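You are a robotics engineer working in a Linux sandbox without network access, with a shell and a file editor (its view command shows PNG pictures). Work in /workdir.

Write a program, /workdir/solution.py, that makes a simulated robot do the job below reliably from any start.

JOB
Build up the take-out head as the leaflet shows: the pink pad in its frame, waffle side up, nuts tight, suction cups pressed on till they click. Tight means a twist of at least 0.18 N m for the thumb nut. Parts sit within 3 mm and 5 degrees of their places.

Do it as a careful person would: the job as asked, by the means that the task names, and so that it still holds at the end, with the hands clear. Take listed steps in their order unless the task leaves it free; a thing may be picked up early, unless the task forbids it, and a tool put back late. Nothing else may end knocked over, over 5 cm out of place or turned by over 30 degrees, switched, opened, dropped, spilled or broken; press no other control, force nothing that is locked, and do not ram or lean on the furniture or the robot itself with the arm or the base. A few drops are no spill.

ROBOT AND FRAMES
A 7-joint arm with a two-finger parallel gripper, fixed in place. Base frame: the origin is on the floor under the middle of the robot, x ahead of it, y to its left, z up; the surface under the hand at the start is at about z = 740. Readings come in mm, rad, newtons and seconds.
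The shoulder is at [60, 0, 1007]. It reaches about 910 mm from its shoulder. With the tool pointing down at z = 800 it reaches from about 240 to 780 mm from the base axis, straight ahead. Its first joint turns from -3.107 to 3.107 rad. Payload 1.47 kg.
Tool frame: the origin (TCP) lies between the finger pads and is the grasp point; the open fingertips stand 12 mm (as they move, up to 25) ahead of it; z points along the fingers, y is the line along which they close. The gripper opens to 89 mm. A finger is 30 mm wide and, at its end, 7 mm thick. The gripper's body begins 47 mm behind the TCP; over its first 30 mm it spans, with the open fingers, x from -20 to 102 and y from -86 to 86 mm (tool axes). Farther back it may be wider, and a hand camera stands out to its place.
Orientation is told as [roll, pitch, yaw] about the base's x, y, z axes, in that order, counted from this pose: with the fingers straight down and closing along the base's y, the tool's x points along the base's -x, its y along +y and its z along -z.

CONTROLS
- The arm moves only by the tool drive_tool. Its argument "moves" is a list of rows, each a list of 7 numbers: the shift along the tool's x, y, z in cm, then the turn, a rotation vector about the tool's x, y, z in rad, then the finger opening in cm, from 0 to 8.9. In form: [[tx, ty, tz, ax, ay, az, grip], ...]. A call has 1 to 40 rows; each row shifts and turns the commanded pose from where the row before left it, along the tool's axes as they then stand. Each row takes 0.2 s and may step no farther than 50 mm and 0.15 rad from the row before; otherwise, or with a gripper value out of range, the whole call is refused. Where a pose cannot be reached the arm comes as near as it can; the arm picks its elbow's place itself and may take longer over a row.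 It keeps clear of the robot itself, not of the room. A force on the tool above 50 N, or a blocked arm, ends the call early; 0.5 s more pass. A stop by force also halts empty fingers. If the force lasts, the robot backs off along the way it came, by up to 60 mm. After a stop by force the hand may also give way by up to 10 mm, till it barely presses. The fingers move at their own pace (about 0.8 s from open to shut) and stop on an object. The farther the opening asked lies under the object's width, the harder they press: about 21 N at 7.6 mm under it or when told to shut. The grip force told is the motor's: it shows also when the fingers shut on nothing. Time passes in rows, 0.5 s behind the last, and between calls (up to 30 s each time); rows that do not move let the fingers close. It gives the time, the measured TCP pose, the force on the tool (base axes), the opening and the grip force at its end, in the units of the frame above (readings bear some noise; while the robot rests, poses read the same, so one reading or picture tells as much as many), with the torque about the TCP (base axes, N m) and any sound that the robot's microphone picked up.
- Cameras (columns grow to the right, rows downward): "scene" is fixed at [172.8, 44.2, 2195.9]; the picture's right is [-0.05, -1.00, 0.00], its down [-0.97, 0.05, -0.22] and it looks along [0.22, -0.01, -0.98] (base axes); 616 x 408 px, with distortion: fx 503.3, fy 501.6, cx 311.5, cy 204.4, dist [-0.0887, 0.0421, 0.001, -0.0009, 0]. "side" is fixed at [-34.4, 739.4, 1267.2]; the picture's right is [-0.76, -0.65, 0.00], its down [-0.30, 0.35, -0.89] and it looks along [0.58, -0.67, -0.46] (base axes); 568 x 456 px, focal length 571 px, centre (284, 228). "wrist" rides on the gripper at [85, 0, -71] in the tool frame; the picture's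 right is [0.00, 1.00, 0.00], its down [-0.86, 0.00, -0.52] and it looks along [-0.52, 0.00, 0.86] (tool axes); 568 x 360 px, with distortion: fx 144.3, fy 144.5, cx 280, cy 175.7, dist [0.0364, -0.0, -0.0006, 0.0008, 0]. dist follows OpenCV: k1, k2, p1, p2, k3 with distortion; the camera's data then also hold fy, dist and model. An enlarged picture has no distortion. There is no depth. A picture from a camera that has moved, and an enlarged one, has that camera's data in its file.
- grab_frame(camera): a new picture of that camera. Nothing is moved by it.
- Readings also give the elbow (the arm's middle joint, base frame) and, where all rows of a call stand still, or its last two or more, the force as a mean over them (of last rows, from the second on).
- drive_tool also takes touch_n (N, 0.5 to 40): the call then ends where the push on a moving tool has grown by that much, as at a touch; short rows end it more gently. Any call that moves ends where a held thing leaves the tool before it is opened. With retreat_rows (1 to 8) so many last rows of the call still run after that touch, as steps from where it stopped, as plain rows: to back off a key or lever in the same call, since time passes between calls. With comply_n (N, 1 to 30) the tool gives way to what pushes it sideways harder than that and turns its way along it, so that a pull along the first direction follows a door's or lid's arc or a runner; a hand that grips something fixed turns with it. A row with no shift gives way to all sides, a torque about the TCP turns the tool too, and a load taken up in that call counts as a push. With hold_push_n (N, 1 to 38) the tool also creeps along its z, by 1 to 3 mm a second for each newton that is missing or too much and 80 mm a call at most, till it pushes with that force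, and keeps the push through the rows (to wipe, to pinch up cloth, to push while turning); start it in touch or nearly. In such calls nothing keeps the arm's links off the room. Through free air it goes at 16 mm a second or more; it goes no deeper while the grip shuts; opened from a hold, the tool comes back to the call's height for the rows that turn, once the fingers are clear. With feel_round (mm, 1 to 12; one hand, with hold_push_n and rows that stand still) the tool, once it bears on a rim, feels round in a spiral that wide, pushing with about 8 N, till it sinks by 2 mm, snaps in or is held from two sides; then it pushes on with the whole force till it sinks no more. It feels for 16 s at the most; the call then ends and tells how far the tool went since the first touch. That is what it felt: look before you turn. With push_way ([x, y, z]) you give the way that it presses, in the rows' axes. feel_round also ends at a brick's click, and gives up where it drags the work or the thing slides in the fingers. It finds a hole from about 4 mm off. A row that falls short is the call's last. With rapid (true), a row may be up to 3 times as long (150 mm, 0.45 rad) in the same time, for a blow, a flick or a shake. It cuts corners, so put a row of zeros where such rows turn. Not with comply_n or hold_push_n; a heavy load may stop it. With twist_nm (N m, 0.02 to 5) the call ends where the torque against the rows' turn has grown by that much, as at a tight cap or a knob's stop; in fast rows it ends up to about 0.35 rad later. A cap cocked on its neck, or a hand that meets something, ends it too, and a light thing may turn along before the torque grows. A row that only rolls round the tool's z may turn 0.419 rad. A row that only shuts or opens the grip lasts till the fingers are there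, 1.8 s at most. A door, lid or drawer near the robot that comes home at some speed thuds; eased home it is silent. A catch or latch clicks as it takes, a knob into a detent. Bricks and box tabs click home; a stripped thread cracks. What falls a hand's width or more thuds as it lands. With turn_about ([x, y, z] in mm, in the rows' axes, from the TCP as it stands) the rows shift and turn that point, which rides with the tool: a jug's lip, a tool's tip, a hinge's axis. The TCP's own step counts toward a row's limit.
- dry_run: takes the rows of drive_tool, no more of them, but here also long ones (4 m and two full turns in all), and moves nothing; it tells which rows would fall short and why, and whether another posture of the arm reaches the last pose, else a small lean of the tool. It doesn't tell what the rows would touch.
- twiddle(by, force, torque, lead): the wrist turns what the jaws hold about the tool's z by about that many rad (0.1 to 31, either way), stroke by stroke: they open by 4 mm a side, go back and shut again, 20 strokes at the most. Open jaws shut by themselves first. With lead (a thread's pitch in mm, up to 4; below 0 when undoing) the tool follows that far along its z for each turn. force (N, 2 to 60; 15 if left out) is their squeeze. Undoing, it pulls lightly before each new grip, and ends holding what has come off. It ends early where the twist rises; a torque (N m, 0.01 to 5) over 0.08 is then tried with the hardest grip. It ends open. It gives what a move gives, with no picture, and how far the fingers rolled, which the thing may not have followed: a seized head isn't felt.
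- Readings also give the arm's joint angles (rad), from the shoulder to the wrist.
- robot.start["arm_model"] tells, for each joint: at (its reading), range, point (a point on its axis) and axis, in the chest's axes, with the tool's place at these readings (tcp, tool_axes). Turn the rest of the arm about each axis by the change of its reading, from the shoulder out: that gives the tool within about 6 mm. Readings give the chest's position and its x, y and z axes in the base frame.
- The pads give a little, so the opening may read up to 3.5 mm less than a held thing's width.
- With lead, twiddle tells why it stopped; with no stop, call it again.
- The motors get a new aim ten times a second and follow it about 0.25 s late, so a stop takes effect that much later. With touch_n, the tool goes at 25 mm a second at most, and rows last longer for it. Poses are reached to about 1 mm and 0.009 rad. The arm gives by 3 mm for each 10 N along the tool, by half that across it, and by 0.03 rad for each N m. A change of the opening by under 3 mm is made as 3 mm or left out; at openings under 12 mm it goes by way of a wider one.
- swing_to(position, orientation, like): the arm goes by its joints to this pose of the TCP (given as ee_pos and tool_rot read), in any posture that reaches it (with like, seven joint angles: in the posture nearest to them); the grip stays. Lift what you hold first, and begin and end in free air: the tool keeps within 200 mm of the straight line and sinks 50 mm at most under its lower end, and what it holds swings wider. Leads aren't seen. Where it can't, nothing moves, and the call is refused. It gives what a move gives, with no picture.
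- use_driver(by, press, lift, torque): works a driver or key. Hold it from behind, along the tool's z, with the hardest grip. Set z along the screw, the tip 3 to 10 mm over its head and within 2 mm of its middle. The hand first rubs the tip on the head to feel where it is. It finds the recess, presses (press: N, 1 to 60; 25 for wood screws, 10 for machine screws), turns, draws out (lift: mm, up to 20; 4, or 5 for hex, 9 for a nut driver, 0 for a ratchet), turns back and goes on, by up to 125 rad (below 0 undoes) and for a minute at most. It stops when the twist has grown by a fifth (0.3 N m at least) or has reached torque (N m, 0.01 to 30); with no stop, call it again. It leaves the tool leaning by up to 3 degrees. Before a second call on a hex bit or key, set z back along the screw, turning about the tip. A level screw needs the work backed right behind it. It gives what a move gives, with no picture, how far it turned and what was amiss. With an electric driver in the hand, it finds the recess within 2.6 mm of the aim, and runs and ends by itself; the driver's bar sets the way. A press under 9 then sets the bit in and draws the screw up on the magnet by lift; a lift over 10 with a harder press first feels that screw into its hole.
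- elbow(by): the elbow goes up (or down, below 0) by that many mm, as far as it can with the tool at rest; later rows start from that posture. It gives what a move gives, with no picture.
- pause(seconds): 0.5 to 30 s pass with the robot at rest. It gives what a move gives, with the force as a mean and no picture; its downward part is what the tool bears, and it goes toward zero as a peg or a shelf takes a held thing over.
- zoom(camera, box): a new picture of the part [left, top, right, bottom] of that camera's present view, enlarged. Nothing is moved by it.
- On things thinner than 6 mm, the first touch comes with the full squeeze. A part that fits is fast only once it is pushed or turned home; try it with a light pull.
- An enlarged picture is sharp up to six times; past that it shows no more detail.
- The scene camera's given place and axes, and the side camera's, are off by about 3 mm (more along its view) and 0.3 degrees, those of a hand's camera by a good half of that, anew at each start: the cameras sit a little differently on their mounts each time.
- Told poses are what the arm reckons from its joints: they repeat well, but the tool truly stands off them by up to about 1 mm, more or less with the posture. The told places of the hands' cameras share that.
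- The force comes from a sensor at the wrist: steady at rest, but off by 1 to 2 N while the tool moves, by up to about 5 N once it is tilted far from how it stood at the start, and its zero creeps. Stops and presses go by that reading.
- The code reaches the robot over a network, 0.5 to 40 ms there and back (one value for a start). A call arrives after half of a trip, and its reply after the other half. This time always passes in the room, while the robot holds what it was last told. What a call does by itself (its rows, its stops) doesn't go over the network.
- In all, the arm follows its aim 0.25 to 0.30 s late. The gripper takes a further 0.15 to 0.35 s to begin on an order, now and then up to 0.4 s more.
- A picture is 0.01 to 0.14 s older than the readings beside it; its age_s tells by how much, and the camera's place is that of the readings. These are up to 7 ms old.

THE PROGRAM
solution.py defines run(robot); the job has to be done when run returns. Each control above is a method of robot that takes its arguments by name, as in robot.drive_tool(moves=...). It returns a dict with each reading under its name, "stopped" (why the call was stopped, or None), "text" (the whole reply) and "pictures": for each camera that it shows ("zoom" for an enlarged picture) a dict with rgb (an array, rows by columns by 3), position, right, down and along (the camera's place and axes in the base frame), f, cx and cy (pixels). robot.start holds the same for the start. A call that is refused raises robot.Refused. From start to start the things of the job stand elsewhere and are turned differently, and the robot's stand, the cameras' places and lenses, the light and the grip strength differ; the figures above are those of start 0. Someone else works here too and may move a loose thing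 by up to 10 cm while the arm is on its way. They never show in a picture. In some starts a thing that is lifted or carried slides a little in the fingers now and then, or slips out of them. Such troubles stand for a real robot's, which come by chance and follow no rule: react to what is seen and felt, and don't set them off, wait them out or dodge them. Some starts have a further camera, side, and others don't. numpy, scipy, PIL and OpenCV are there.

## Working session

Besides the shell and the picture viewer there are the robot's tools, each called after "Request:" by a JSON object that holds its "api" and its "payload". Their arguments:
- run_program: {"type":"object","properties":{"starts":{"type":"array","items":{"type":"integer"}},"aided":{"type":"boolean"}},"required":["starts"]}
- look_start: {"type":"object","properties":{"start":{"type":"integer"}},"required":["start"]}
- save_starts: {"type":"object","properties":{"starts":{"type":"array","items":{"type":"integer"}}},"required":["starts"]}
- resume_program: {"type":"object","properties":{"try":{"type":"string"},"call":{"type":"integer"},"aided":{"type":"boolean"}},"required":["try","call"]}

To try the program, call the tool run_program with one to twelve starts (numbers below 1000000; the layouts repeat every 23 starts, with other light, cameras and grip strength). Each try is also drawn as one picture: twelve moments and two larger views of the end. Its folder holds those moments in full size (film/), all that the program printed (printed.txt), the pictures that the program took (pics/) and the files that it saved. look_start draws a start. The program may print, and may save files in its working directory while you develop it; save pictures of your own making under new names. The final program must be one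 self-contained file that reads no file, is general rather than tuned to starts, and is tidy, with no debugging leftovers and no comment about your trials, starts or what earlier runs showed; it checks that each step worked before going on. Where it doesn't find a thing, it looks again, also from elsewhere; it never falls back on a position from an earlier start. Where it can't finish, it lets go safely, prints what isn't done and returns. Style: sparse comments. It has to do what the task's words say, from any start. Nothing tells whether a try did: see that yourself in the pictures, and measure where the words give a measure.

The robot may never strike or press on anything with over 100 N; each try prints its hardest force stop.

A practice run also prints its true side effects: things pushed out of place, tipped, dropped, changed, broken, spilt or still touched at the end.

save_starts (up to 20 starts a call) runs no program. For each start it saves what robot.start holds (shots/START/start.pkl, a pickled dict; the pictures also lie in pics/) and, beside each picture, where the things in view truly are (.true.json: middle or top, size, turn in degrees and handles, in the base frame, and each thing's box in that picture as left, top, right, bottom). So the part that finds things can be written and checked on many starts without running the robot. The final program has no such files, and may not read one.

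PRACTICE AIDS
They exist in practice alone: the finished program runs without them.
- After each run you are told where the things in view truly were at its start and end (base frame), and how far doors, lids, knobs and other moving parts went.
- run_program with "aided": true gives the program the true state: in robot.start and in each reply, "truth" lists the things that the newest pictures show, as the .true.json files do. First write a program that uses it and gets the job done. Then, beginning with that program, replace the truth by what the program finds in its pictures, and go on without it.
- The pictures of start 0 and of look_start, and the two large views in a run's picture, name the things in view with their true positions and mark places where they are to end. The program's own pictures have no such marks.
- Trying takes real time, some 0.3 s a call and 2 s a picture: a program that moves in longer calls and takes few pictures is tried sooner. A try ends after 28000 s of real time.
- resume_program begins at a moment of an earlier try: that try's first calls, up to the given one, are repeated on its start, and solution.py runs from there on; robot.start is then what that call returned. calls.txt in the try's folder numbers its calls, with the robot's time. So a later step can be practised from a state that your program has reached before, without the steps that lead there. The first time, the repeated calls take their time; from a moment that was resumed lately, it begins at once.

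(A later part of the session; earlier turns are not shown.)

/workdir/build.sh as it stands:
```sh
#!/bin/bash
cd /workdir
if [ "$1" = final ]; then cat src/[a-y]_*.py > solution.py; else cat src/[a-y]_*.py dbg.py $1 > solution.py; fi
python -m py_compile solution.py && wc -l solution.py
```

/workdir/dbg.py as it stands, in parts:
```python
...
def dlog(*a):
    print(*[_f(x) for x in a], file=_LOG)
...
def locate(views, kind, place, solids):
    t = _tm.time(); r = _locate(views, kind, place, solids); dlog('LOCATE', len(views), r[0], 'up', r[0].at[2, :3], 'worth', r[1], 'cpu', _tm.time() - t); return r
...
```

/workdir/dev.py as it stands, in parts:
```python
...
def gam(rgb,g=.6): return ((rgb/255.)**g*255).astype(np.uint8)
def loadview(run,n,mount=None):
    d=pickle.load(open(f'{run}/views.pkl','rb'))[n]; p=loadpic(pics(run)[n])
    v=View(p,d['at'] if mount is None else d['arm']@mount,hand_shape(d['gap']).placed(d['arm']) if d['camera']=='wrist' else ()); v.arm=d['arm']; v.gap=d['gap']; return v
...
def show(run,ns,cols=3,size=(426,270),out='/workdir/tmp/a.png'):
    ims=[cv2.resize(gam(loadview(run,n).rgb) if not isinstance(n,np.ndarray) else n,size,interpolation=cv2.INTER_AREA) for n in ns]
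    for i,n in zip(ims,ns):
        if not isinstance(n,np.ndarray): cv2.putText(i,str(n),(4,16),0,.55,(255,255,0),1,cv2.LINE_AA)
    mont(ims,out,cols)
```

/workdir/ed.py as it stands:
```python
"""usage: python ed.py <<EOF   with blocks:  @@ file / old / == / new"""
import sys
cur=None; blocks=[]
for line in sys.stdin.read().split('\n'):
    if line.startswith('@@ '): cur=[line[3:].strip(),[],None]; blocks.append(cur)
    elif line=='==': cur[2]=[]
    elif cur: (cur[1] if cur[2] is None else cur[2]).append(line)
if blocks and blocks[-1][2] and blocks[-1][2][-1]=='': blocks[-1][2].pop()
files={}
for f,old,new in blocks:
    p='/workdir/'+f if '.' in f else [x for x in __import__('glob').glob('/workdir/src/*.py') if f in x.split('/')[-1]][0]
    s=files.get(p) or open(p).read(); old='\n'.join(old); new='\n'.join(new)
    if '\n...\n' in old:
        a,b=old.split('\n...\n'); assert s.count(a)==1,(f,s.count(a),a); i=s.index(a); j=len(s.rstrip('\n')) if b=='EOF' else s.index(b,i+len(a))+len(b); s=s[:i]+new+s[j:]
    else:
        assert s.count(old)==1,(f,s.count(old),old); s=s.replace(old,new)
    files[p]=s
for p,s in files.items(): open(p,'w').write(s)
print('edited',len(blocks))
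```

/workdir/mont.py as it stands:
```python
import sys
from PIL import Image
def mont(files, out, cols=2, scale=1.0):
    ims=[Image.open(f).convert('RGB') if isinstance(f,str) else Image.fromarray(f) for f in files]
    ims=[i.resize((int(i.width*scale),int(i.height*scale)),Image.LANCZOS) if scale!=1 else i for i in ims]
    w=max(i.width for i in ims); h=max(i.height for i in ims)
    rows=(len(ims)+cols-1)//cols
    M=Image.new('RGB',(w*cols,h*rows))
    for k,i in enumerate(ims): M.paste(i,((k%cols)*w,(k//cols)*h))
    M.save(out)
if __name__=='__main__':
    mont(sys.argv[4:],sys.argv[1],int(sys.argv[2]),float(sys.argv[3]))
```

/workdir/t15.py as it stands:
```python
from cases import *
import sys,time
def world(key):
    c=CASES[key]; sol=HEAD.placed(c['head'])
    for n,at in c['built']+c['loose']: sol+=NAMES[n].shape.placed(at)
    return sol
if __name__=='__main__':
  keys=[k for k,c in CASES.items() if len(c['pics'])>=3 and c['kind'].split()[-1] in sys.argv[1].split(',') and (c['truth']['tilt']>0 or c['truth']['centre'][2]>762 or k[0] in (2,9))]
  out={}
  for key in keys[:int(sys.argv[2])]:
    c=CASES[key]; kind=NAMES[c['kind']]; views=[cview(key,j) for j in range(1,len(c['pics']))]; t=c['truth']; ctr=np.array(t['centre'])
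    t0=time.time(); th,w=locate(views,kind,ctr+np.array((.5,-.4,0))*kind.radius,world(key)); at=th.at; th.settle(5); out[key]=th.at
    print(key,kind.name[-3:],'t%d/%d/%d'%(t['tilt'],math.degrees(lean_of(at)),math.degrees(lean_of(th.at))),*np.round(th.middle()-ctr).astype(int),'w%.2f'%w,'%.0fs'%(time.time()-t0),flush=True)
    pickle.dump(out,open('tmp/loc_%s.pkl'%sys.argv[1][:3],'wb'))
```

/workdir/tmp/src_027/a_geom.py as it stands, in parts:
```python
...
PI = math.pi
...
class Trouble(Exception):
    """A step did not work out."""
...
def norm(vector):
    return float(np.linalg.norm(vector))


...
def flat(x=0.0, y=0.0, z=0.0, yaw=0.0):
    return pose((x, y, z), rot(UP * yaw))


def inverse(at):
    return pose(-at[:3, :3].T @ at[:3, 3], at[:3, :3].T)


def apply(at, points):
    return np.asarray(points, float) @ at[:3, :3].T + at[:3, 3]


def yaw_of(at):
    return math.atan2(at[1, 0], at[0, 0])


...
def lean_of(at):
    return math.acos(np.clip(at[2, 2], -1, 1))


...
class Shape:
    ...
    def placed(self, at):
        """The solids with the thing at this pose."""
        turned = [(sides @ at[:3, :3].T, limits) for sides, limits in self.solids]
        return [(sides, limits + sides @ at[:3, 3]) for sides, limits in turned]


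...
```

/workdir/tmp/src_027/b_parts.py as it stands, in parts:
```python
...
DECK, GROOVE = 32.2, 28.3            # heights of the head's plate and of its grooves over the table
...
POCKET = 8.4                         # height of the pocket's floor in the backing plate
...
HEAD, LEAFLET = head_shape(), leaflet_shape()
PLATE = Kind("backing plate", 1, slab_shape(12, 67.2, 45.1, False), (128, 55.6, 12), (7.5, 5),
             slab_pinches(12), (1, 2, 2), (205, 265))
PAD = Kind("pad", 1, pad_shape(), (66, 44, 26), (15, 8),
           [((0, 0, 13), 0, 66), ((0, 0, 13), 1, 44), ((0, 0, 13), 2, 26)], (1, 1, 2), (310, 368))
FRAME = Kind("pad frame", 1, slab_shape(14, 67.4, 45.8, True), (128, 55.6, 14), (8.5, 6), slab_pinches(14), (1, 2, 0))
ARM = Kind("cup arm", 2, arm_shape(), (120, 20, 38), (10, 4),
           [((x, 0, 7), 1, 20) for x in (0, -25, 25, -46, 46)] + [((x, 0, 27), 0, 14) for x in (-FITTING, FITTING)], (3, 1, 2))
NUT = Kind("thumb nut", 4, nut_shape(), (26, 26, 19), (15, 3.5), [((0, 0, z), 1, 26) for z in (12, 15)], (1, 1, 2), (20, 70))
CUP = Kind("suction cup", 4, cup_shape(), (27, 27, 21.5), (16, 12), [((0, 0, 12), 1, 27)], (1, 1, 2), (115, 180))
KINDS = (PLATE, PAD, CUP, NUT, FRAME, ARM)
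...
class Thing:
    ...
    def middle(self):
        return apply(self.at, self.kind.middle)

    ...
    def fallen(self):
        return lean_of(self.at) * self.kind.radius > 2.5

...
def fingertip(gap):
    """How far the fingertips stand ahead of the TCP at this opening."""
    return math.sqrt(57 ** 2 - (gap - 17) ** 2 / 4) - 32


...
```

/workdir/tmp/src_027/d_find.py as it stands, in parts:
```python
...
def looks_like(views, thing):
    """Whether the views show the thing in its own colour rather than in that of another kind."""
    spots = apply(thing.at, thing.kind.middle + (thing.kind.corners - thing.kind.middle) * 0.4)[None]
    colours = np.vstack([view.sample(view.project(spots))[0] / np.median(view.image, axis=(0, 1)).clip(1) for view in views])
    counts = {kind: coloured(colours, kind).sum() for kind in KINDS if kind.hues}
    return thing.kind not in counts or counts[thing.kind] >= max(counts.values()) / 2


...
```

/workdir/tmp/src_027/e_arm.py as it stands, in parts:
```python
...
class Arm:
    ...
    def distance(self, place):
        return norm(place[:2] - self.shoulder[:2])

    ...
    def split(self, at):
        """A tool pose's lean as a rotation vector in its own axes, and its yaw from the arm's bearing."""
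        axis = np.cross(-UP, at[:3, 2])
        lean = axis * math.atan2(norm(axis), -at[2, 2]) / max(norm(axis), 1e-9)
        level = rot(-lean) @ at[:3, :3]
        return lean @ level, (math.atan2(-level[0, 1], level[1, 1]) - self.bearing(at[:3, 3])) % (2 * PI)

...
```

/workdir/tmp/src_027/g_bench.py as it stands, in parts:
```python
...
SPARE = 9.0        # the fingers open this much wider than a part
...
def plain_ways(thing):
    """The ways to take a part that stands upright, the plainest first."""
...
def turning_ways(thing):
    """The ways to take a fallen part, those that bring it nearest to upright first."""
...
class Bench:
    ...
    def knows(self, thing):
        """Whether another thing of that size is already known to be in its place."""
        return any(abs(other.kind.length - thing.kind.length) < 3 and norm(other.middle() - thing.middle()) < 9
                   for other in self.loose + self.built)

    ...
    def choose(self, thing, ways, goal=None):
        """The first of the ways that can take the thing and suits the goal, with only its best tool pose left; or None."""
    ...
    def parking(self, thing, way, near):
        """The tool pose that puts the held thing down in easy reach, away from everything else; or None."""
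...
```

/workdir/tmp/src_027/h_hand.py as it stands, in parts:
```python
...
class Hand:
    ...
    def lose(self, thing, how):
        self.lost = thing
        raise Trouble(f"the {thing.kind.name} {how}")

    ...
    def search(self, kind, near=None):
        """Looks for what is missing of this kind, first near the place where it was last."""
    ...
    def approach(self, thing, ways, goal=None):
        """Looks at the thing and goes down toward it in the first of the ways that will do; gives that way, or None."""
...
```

```bash
cd /workdir && OMP_NUM_THREADS=1 python -c "
exec(open('dev.py').read())
ims=[cv2.resize(gam(loadview('runs/028_start36',n).rgb),(400,254)) for n in (89,90,92)]+[cv2.resize(gam(loadview('runs/028_start19',n).rgb),(400,254)) for n in (20,21,22)]
mont(ims,'tmp/a.png',3)
"; sed -n 112,160p runs/028_start19/log.txt | grep -v "zoom\|dr 3  \|dr 2  " | cut -c1-170
```

```text
  #80 dr 14  t141 736.5 196.8 922.9 | -0.0 0.3 -1.54 F -0.5 0.8 0.3 Mz -0.04 g 30.0 0.1 q3 0.5  
LOCATE 3 <pad [732.9 279.5 738.7 y1.929 l0.052]> up [0.01, 0.05, 1.0] worth 2.91 cpu 83.53
PICK <pad [733.5 279.6 740.0 y1.930 l0.000]> [620.4 270.1 780.5 y1.572 l0.000]
APPROACH <pad [733.5 279.6 740.0 y1.930 l0.000]> . -> None
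FETCH <pad [733.5 279.6 740.0 y1.930 l0.000]>
PICK <pad [733.5 279.6 740.0 y1.930 l0.000]>
APPROACH <pad [733.5 279.6 740.0 y1.930 l0.000]> . -> None
DRAG <pad [733.5 279.6 740.0 y1.930 l0.000]>
  #84 el 0 by=150 t175 729.4 283.8 885.3 | 0.0 0.17 -1.55 F -0.4 0.7 -0.1 Mz -0.02 g 0.0 22.7 q3 0.4  
  #85 dr 4  t177 734.1 285.8 840.2 | 0.0 0.17 -1.55 F -0.3 0.7 -0.1 Mz -0.01 g 0.0 22.6 q3 0.4  
EXAMINE <pad [733.5 279.6 740.0 y1.930 l0.000]> [733.5 279.6 740.0 y1.930 l0.000] -> ([734.2 279.3 740.1 y1.929 l0.000] 0.87)
  #87 dr 1  t179 733.7 287.5 824.2 | 0.0 0.17 -1.55 F -0.1 0.6 -0.1 Mz -0.01 g 0.0 22.8 q3 0.39  
APPROACH <pad [734.2 279.3 740.1 y1.929 l0.000]> . -> Way([733.9 290.0 792.6 y1.593 l0.170] 0 None)
  #88 dr 5 touch_n=5 t182 733.8 289.5 801.1 | 0.0 0.17 -1.55 F -0.3 0.9 0.1 Mz -0.03 g 0.0 22.6 q3 0.39  
  #89 dr 6 touch_n=3.5 t183 734.1 289.1 792.0 | -0.01 0.17 -1.55 F -1.2 0.2 1.0 Mz -0.04 g 0.0 22.7 q3 0.39 TOUCH 
LOWER 791.64 5.0 -> -0.04
  #93 dr 21 touch_n=14 t192 734.9 187.7 791.5 | 0.0 0.17 -1.55 F 0.0 0.5 5.3 Mz -0.05 g 0.0 22.0 q3 0.41  
  #94 dr 1  t193 735.0 187.8 791.5 | -0.0 0.17 -1.55 F -2.7 -1.9 4.6 Mz -0.04 g 0.0 22.0 q3 0.4  
  #96 dr 4  t195 734.9 185.6 837.6 | -0.0 0.17 -1.55 F 0.0 0.5 0.0 Mz -0.01 g 0.0 22.9 q3 0.41  
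SEARCH pad [734.16, 189.35, 753.09]
  #97 dr 5  t197 727.5 165.4 909.3 | 0.0 -0.0 -1.82 F 0.1 0.1 -0.5 Mz -0.01 g 30.0 0.0 q3 0.3  
UPDATE . -> .
LOOSE cup(524,344,740) cup(538,76,740) cup(410,9,740) cup(748,103,740) nut(720,-30,740) nut(641,-105,740) nut(450,-88,740) nut(689,87,740) frame(634,552,740) arm(455,322,
IDENTIFY pad [737.48, 191.35, 752.98]
  #100 dr 17  t208 688.3 256.7 923.0 | -0.0 0.3 2.21 F 0.0 0.1 -0.4 Mz 0.03 g 30.0 0.1 q3 -0.18  
  #103 dr 5  t211 713.8 199.0 922.1 | -0.0 -0.01 2.81 F 0.3 0.5 -0.3 Mz -0.01 g 30.0 0.0 q3 0.03  
  #106 dr 14  t215 729.4 109.0 923.5 | 0.0 0.3 -1.66 F -0.7 0.9 0.1 Mz -0.06 g 30.0 0.1 q3 0.45  
LOCATE 3 <pad [736.7 191.3 739.5 y1.940 l0.048]> up [-0.0, 0.05, 1.0] worth 2.66 cpu 68.07
PICK <pad [737.2 191.5 740.0 y1.940 l0.000]> [620.4 270.1 780.5 y1.572 l0.000]
  #109 dr 5  t248 737.1 191.5 884.7 | -0.0 -0.01 -1.21 F 0.2 0.4 0.1 Mz -0.01 g 52.8 0.1 q3 0.36  
  #110 dr 5  t250 736.9 190.9 817.6 | -0.0 -0.0 -1.2 F 0.2 0.0 0.0 Mz -0.01 g 52.8 0.1 q3 0.35  
```

View /workdir/tmp/a.png

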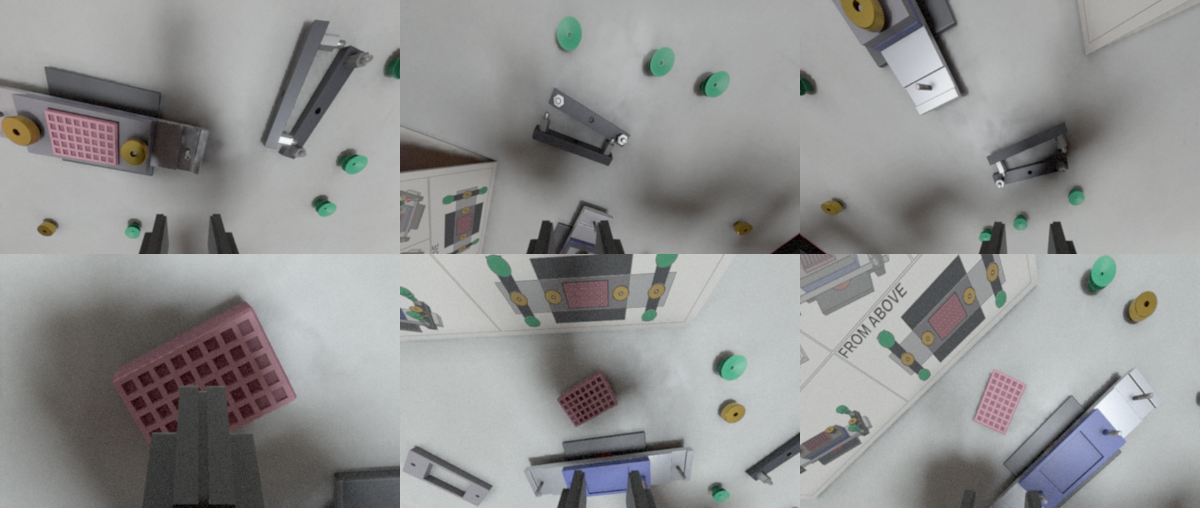

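```bash
cd /workdir && python ed.py <<'EOT'
@@ find
    """The thing of this kind that lies, any way up, near this place; and how much of it the views show.
==
    """Things of this kind that may lie, any way up, near this place, each with its worth; the best first.
@@ find
    return max(results, key=lambda result: result[1])
==
    return sorted(results, key=lambda result: -result[1])
@@ hand
        thing, worth = locate(views, kind, place, self.bench.solids()) if views else (None, 0)
        if worth < (0.4 if kind.hues else 0.6) or self.bench.knows(thing) or not looks_like(views, thing):
            return False
==
        found = locate(views, kind, place, self.bench.solids()) if views else []
        thing, worth = next(((thing, worth) for thing, worth in found if not self.bench.knows(thing)), (None, 0))
        if worth < (0.4 if kind.hues else 0.6 if len(views) > 1 else 1) or not looks_like(views, thing):
            return False
@@ hand
        way = self.approach(thing, any_ways, goal)
==
        way = self.approach(thing, any_ways if goal is None else plain_ways, goal)
@@ hand
            raise Trouble(f"the hand can't get at the {thing.kind.name}")
        tool, slides
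==
            self.lose(thing, "lies where the hand can't get at it")
        tool, slides
@@ bench
    yield from turning_ways(thing) if thing.fallen() else plain_ways(thing)
    if thing.fallen() and kind.round:
==
    if not thing.fallen():
        yield from plain_ways(thing)
    if thing.fallen() or kind is PAD:
        yield from turning_ways(thing)
    if thing.fallen() and kind.round:
@@ dbg.py
dlog('LOCATE', len(views), r[0], 'up', r[0].at[2, :3], 'worth', r[1], 'cpu', _tm.time() - t); return r
==
dlog('LOCATE', len(views), r[0][0], 'up', r[0][0].at[2, :3], 'worth', r[0][1], 'next', r[1], r[2], 'cpu', _tm.time() - t); return r
EOT
cat > t31.py <<'EOT'
exec(open('dev.py').read())
run='runs/028_start36'
head=flat(620.5,220.2,740,1.572)
known=[Thing(ARM,flat(693,-34,740,3.02)),Thing(CUP,flat(567,-127,740)),Thing(CUP,flat(750,-103,740)),Thing(CUP,flat(642,-120,740))]
solids=HEAD.placed(head)+[s for t in known for s in t.solids()]
import sys
ns=[int(a) for a in sys.argv[3:]]
views=[loadview(run,n) for n in ns]
for t,w in locate(views,ARM,np.array([float(sys.argv[1]),float(sys.argv[2]),750]),solids)[:6]:
    print(t.middle().round(1), t.at[2,:3].round(2), round(yaw_of(t.at),2), round(w,2), round(norm(t.middle()-known[0].middle())))
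EOT
grep -n "^IDENTIFY" runs/028_start36/log.txt | sed -n 1,30p | grep "cup arm" | head -12; grep -B11 "^LOCATE 3 <cup arm \[692.5" runs/028_start36/log.txt | grep "pic\|IDENT"
```

```text
edited 7
786:IDENTIFY cup arm [701.8, 6.6, 740.0]
810:IDENTIFY cup arm [306.0, -420.0, 740.0]
821:IDENTIFY cup arm [619.8, 112.6, 759.0]
834:IDENTIFY cup arm [620.53, 150.15, 740.03]
845:IDENTIFY cup arm [620.39, 290.15, 740.03]
866:IDENTIFY cup arm [524.42, -123.77, 740.0]
882:IDENTIFY cup arm [613.5, -108.01, 740.0]
905:IDENTIFY cup arm [472.0, 325.37, 740.0]
928:IDENTIFY cup arm [585.65, 351.11, 740.0]
967:IDENTIFY cup arm [375.99, -434.77, 740.0]
984:IDENTIFY cup arm [612.79, -716.0, 740.0]
1032:IDENTIFY cup arm [692.5, -33.6, 759.03]
IDENTIFY cup arm [613.5, -108.01, 740.0]
  #631 zoom wrist pic 120
  #634 zoom wrist pic 121
  #638 zoom wrist pic 122
```

```bash
cd /workdir && export OMP_NUM_THREADS=1; time python t31.py 701.8 6.6 90 91 92; sed -n 1,40p t19.py; grep -h "^LOCATE 1\|^LOCATE 2" runs/0{19,21,24,25,28}_*/log.txt | sed 's/cpu.*//' | cut -c1-130
```

```text
[693.  -33.9 760.2] [-0.01  0.01  1.  ] 3.03 1.33 1
[692.9 -33.9 760.2] [-0.01  0.    1.  ] 3.03 1.31 1
[702.   -4.3 754.4] [0.02 0.98 0.21] 0.04 1.12 31
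[702.   -4.3 754.4] [0.02 0.98 0.21] 0.04 1.12 31
[702.1  -4.3 754.4] [0.02 0.98 0.21] 0.04 1.11 31
[702.   -4.3 754.4] [0.02 0.98 0.21] 0.04 1.11 31
from t15 import *
class R: start=pickle.load(open('shots/0/start.pkl','rb'))
arm=Arm(R)
poses={}
for f in ('nut','fra'): poses.update(pickle.load(open(f'tmp/loc_{f}.pkl','rb')))
def plan(bench,th,tag):
    out=[]; t0=time.time()
    for step in range(5):
        if not th.fallen(): break
        bench.loose.append(th); way=bench.choose(th,any_ways); bench.loose.remove(th)
        if way is None:
            bench.loose.append(th); way=bench.choose(th,bench.handles); out.append('DRAG %s'%(way and (np.round(apply(way.tools[0],(0,0,25))-th.middle()).tolist(),len(list(bench.slides(th,way.tools[0],way.opening,range(30,241,30))))),)); break
        tool=bench.parking(th,way,th.middle())
        if tool is None: out.append('NO PARK'); break
        l1,l2=arm.split(way.tools[0])[0],arm.split(tool)[0]; hold=inverse(th.at)@way.tools[0]
        new=tool@inverse(way.tools[0])@th.at; th=Thing(th.kind,new); lift=th.foot(); th.settle(30)
        tip=apply(hold,(0,0,fingertip(way.opening-SPARE)))
        out.append('pick(%d,%d) put %d lift %.0f tip%s->%d'%(*np.degrees(l1[:2]),math.degrees(l2[1]),lift,np.round(tip).astype(int).tolist(),math.degrees(lean_of(th.at))))
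    print(tag,'; '.join(out),'%.0fs'%(time.time()-t0),flush=True)
def bench_of(c):
    b=Bench(arm); b.head,b.leaflet=c['head'],c['leaflet']; b.loose=[Thing(NAMES[n],at) for n,at in c['loose']]; b.built=[Thing(NAMES[n],at) for n,at in c['built']]; return b
if __name__=='__main__':
  for key,at in poses.items():
    c=CASES[key]; th=Thing(NAMES[c['kind']],at)
    if th.fallen(): plan(bench_of(c),th,'%s %s t%d r%d'%(key,th.kind.name[-3:],math.degrees(lean_of(at)),arm.distance(at[:3,3])))
LOCATE 1 <pad [750.2 355.8 739.3 y2.528 l0.053]> up [-0.03, 0.04, 1.0] worth 2.7 
LOCATE 1 <pad frame [815.5 377.6 739.2 y0.176 l0.039]> up [0.02, 0.04, 1.0] worth 1.23 
LOCATE 1 <pad frame [779.2 435.3 740.7 y0.669 l0.033]> up [-0.01, -0.03, 1.0] worth 1.29 
LOCATE 1 <pad [591.6 601.0 738.8 y2.961 l0.063]> up [-0.01, 0.06, 1.0] worth 3.02 
LOCATE 1 <pad frame [650.4 590.0 741.7 y1.512 l0.077]> up [-0.05, 0.06, 1.0] worth 1.64 
LOCATE 1 <pad frame [658.5 586.3 740.6 y1.762 l0.049]> up [-0.02, 0.05, 1.0] worth 1.51 
LOCATE 1 <pad frame [482.4 658.2 743.1 y2.342 l0.074]> up [-0.06, -0.04, 1.0] worth 1.45 
LOCATE 1 <pad frame [753.9 429.5 742.2 y1.785 l0.062]> up [-0.06, -0.02, 1.0] worth 1.47 
LOCATE 1 <pad [834.6 484.3 784.5 y2.967 l1.112]> up [0.89, 0.07, 0.44] worth 2.0 
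LOCATE 1 <pad frame [731.0 426.5 742.5 y2.802 l0.097]> up [0.01, 0.1, 1.0] worth 1.72 
LOCATE 1 <pad frame [725.4 428.8 742.7 y2.822 l0.095]> up [0.01, 0.09, 1.0] worth 1.7 
LOCATE 1 <cup arm [612.0 -772.2 750.4 y1.592 l0.373]> up [0.06, -0.36, 0.93] worth 0.69 
real	0m46.383s
user	0m45.688s
sys	0m0.573s
```

```bash
cd /workdir && export OMP_NUM_THREADS=1; python ed.py <<'EOT'
@@ hand
0.6 if len(views) > 1 else 1) or
==
0.6 if len(views) > 1 else 0.85) or
EOT
cat > t32.py <<'EOT'
exec(open('dev.py').read())
import time
class R: start=pickle.load(open('shots/0/start.pkl','rb'))
arm=Arm(R)
b=Bench(arm); b.head=flat(620.4,270.1,740,1.572); b.leaflet=flat(850,290,740,-PI/2)
b.built=[Thing(PLATE,b.head@flat(z=DECK))]
goal=b.head@flat(z=DECK+POCKET)
for x,y,yaw in ((727,395,1.995),(733,280,1.93),(743,265,2.67),(749,298,1.22),(603,558,1.64),(603,558,2.4),(677,505,2.2),(700,520,2.2),(700,520,1.45),(780,-300,1.2)):
    th=Thing(PAD,flat(x,y,740,yaw)); b.loose=[th]; t0=time.time()
    w=b.choose(th,plain_ways,goal); s='direct'
    if w is None:
        w=b.choose(th,any_ways); s='fetch'
    if w is None: print(x,y,yaw,'r%d'%arm.distance(th.middle()),'DRAG %.0fs'%(time.time()-t0)); continue
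    b.loose=[]
    tool=b.parking(th,w,th.middle()); hold=inverse(th.at)@w.tools[0]
    new=tool@inverse(hold)
    print(x,y,yaw,'r%d'%arm.distance(th.middle()),s,'open',w.opening,'lean',np.degrees(arm.split(w.tools[0])[0][:2]).round(),'tip',apply(hold,(0,0,fingertip(w.opening-SPARE))).round(),'park',new[:3,3].round(1),round(lean_of(new),3),'%.0fs'%(time.time()-t0))
EOT
grep -n "FIND_LEAFLET\|MOUNT" runs/028_start19/log.txt; python t32.py
```

```text
edited 1
15:FIND_LEAFLET . -> True
40:MOUNT [85.66, -1.61, -72.19] [-42.42, -42.52, 152.46]
727 395 1.995 r775 fetch open 75.0 lean [-0. 12.] tip [ 0. -2.  5.] park [460. 390. 740.] 0.0 3s
733 280 1.93 r728 fetch open 75.0 lean [0. 6.] tip [-0. -1.  3.] park [460. 270. 740.] 0.0 2s
743 265 2.67 r732 fetch open 53.0 lean [ 0. 10.] tip [-2.  0.  6.] park [460. 270. 740.] 0.0 2s
749 298 1.22 r750 fetch open 53.0 lean [-0. 10.] tip [ 2. -0.  6.] park [460. 300. 740.] 0.0 1s
603 558 1.64 r778 fetch open 53.0 lean [-0. 20.] tip [ 3. -0.  7.] park [460. 420. 740.] 0.0 1s
603 558 2.4 r778 fetch open 75.0 lean [-0. 12.] tip [-0.  1.  5.] park [460. 420. 740.] 0.0 3s
677 505 2.2 r797 fetch open 75.0 lean [-0. 18.] tip [ 0. -2.  7.] park [460. 420. 740.] 0.0 4s
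700 520 2.2 r824 fetch open 75.0 lean [-0. 30.] tip [-0. -9. 10.] park [460. 420. 740.] 0.0 8s
700 520 1.45 r824 fetch open 53.0 lean [-0. 40.] tip [ 3.  0. 12.] park [460. 420. 740.] 0.0 2s
780 -300 1.2 r779 fetch open 75.0 lean [-0. 18.] tip [ 0. -5.  7.] park [ 580. -240.  740.] 0.0 3s
```

```bash
cd /workdir && grep "^DRAG" runs/02[158]_*/log.txt | sed 's/\/log.txt:/ /; s/runs\///' | awk '{k=$1" "$3" "$4; if(!(k in s)){s[k]=1; print}}' | cut -c1-90; mkdir -p tmp/src_029; cp src/*.py tmp/src_029; ./build.sh final; python t21.py | grep -v "unused local"; sed -n '/def identify/,/def looks/p' src/h_hand.py; sed -n '/def any_ways/,/def poke/p' src/g_bench.py
```

```text
021_start28 DRAG <cup arm [623.2 231.9 786.2 y0.437 l0.073]>
021_start46 DRAG <cup arm [843.1 -219.2 740.0 y1.483 l0.000]>
021_start54 DRAG <backing plate [732.9 271.0 740.0 y1.893 l0.000]>
025_start23 DRAG <cup arm [838.4 -214.4 740.0 y1.486 l0.000]>
025_start28 DRAG <pad [591.6 601.8 740.0 y2.961 l0.000]>
025_start31 DRAG <backing plate [732.9 270.9 740.1 y1.888 l0.000]>
025_start48 DRAG <pad frame [658.8 586.4 740.0 y1.762 l0.000]>
028_start13 DRAG <pad frame [709.2 399.8 740.0 y2.069 l0.000]>
028_start14 DRAG <pad frame [753.6 429.9 740.0 y1.786 l0.000]>
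028_start15 DRAG <pad frame [676.6 430.1 740.0 y2.278 l0.000]>
028_start17 DRAG <pad [834.6 484.3 784.5 y2.967 l1.112]>
028_start19 DRAG <pad [727.5 395.7 740.0 y1.995 l0.000]>
028_start19 DRAG <pad [733.5 279.6 740.0 y1.930 l0.000]>
028_start36 DRAG <pad frame [709.7 402.1 740.0 y2.068 l0.000]>
028_start36 DRAG <cup arm [612.0 -772.2 746.9 y1.592 l0.373]>
1798 solution.py
unused globals ['run']
unused methods/attrs set()
unknown attrs {'tools', 'parked', 'CELL', '_replace'}
    def identify(self, kind, place):
        """Looks from three sides for a thing that lies any way up near this place; tells whether it found one."""
        sides = [PI + side + np.linspace(-0.6, 0.6, 5) for side in (-1.8, 0, 1.8)]
        views = list(filter(None, (self.overlook(place, 2.1 * kind.radius, 140 + kind.radius, yaws) for yaws in sides)))
        found = locate(views, kind, place, self.bench.solids()) if views else []
        thing, worth = next(((thing, worth) for thing, worth in found if not self.bench.knows(thing)), (None, 0))
        if worth < (0.4 if kind.hues else 0.6 if len(views) > 1 else 0.85) or not looks_like(views, thing):
            return False
        thing.least_match, propped = 0.45, clearance(apply(thing.at, kind.shape.points), self.bench.solids()) < 4
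        self.bench.loose.append(thing.settle(5, propped))
        return True

    def looks(self, near):
def any_ways(thing):
    """The ways to take a part however it lies; a fallen round one is taken like a ball if it can't be turned."""
    kind = thing.kind
    if not thing.fallen():
        yield from plain_ways(thing)
    if thing.fallen() or kind is PAD:
        yield from turning_ways(thing)
    if thing.fallen() and kind.round:
        ball = flat(*thing.middle()[:2], TABLE + thing.foot())
        for hold in (hold_of(CUP, tilt) for tilt in TILTS[:-1]):
            yield Way([ball @ flat(yaw=turn) @ hold for turn in kind.turns], kind.width + SPARE, hold)


def poke(place, yaw, tilt):
```

```bash
cd /workdir && export OMP_NUM_THREADS=1; cat > t33.py <<'EOT'
exec(open('dev.py').read())
import sys,re,random
NAMES={k.name:k for k in KINDS}
cases=[]
for f in sorted(glob.glob('runs/028_start*/log.txt')):
    L=open(f).read().split('\n'); head=None
    for i,l in enumerate(L):
        if l.startswith('CALIBRATE'):
            v=re.search(r'-> \[(\S+) (\S+) (\S+) y(\S+)',l).groups(); head=flat(*map(float,v))
        m=re.match(r'LOCATE 3 <(.*?) \[.* worth (\S+)',l)
        if m and float(m.group(2))>0.9:
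            j=i
            while not L[j].startswith('IDENTIFY'): j-=1
            ns=[int(x.split()[-1]) for x in L[j:i] if 'zoom' in x]
            cases.append((f[:-8],NAMES[m.group(1)],ns,np.array(eval(L[j][L[j].index('['):])),head))
random.Random(1).shuffle(cases)
pick=[c for k,n in ((ARM,6),(NUT,3),(CUP,3),(FRAME,1),(PLATE,1)) for c in [c for c in cases if c[1] is k][:n]]
for run,kind,ns,place,head in pick[int(sys.argv[1])::2]:
    views=[loadview(run,n) for n in ns]; solids=HEAD.placed(head)
    first,w0=locate(views,kind,place,solids)[0]
    k2=FRAME if kind is PLATE else kind
    rest=[(t,w) for t,w in locate(views,k2,place,solids+first.solids()) if norm(t.middle()-first.middle())>=9]
    print(run[-7:],kind.name,'first %.2f'%w0,'next',[('%.2f'%w,round(norm(t.middle()-first.middle())),looks_like(views,t)) for t,w in rest[:2]],flush=True)
EOT
(python t33.py 0 > tmp/o0.txt 2>&1 &) ; timeout 570 python t33.py 1 > tmp/o1.txt 2>&1; cat tmp/o0.txt tmp/o1.txt
```

```text
start22 cup arm first 1.04 next [('0.33', 22, True), ('0.32', 19, True)]
start16 cup arm first 1.51 next [('0.24', 64, True), ('0.22', 71, True)]
start13 cup arm first 1.38 next [('-0.17', 22, True), ('-0.29', 17, True)]
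start12 thumb nut first 1.19 next [('-0.06', 9, np.True_), ('-0.21', 10, np.True_)]
start36 thumb nut first 1.54 next []
start22 suction cup first 1.86 next [('-1.32', 10, np.True_)]
start15 pad frame first 1.31 next [('-1.29', 23, True), ('-2.13', 43, True)]
start13 cup arm first 1.18 next [('-0.49', 22, True), ('-0.93', 19, True)]
start15 cup arm first 1.11 next [('0.06', 17, True), ('-1.84', 14, True)]
start36 cup arm first 1.39 next [('0.14', 24, True), ('-0.05', 19, True)]
start16 thumb nut first 1.71 next [('0.04', 9, np.True_), ('-0.21', 9, np.True_)]
start12 suction cup first 1.76 next [('0.86', 36, np.False_), ('-0.06', 13, np.True_)]
start18 suction cup first 1.22 next [('0.30', 18, np.True_), ('0.04', 17, np.True_)]
start17 backing plate first 1.63 next [('0.20', 154, True), ('0.06', 157, True)]
```

```bash
cd /workdir && ./build.sh exp_slip.py
```

```text
1891 solution.py
```

```bash
cd /workdir && ls && wc -l solution.py && diff -rq src tmp/src_029; cat build.sh; cat exp_slip.py
```

```text
__pycache__
ba.py
ba2.py
build.sh
cases.py
dbg.py
dev.py
ed.py
exp.py
exp_drop.py
exp_slip.py
explib.py
loc.py
logpics.py
mont.py
ortho_test.py
pics
runs
shots
solution.py
src
start0
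summ.py
t1.py
t10.py
t11.py
t12.py
t13.py
t14.py
t15.py
t16.py
t17.py
t18.py
t19.py
t2.py
t20.py
t21.py
t22.py
t23.py
t24.py
t25.py
t26.py
t27.py
t28.py
t29.py
t3.py
t30.py
t31.py
t32.py
t33.py
t4.py
t5.py
t6.py
t7.py
t8.py
t9.py
tmp
1891 solution.py
#!/bin/bash
cd /workdir
if [ "$1" = final ]; then cat src/[a-y]_*.py > solution.py; else cat src/[a-y]_*.py dbg.py $1 > solution.py; fi
python -m py_compile solution.py && wc -l solution.py

import random as _random
_JOB = []
_init = Job.__init__
def _i(self, robot):
    _init(self, robot); _JOB.append(self)
Job.__init__ = _i
SEED = 3
ODDS = {PLATE: .3, PAD: .25, FRAME: .3, ARM: .4, NUT: .12, CUP: .12}
class Slippy:
    def __init__(s, robot):
        s._r = robot; s.start = robot.start; s.Refused = robot.Refused
        s.rnd = _random.Random(int(abs(robot.start['pictures']['scene']['position'][0]) * 1000) + SEED); s.thing = None; s.left = None; s.count = 0
    def __getattr__(s, name): return getattr(s._r, name)
    def drive_tool(s, moves, **k):
        thing = _JOB[0].thing if _JOB else None
        if thing is not s.thing:
            s.thing = thing
            s.left = s.rnd.randrange(1, 19) if thing and s.count < 4 and s.rnd.random() < ODDS[thing.kind] * (1 if _JOB[0].seen is not s.__dict__.get('seen') else .3) else None
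            s.seen = _JOB[0].seen
        if thing and s.left is not None and not k and np.abs(np.array(moves)[:, :3]).sum() > 1.5:
            if s.left < len(moves) and len(moves) < 34:
                moves = [list(m) for m in moves] + [[0.] * 7 for _ in range(6)]
                for m in moves[s.left:s.left + 4]: m[6] = min(8.9, _JOB[0].arm.gap / 10 + 1.2)
                dlog('DROP', thing.kind, 'row', s.left); s.left = None; s.count += 1
            else: s.left = max(0, s.left - len(moves))
        return s._r.drive_tool(moves=moves, **k)
def run(robot):
    _run(Spy(Slippy(robot)))
```

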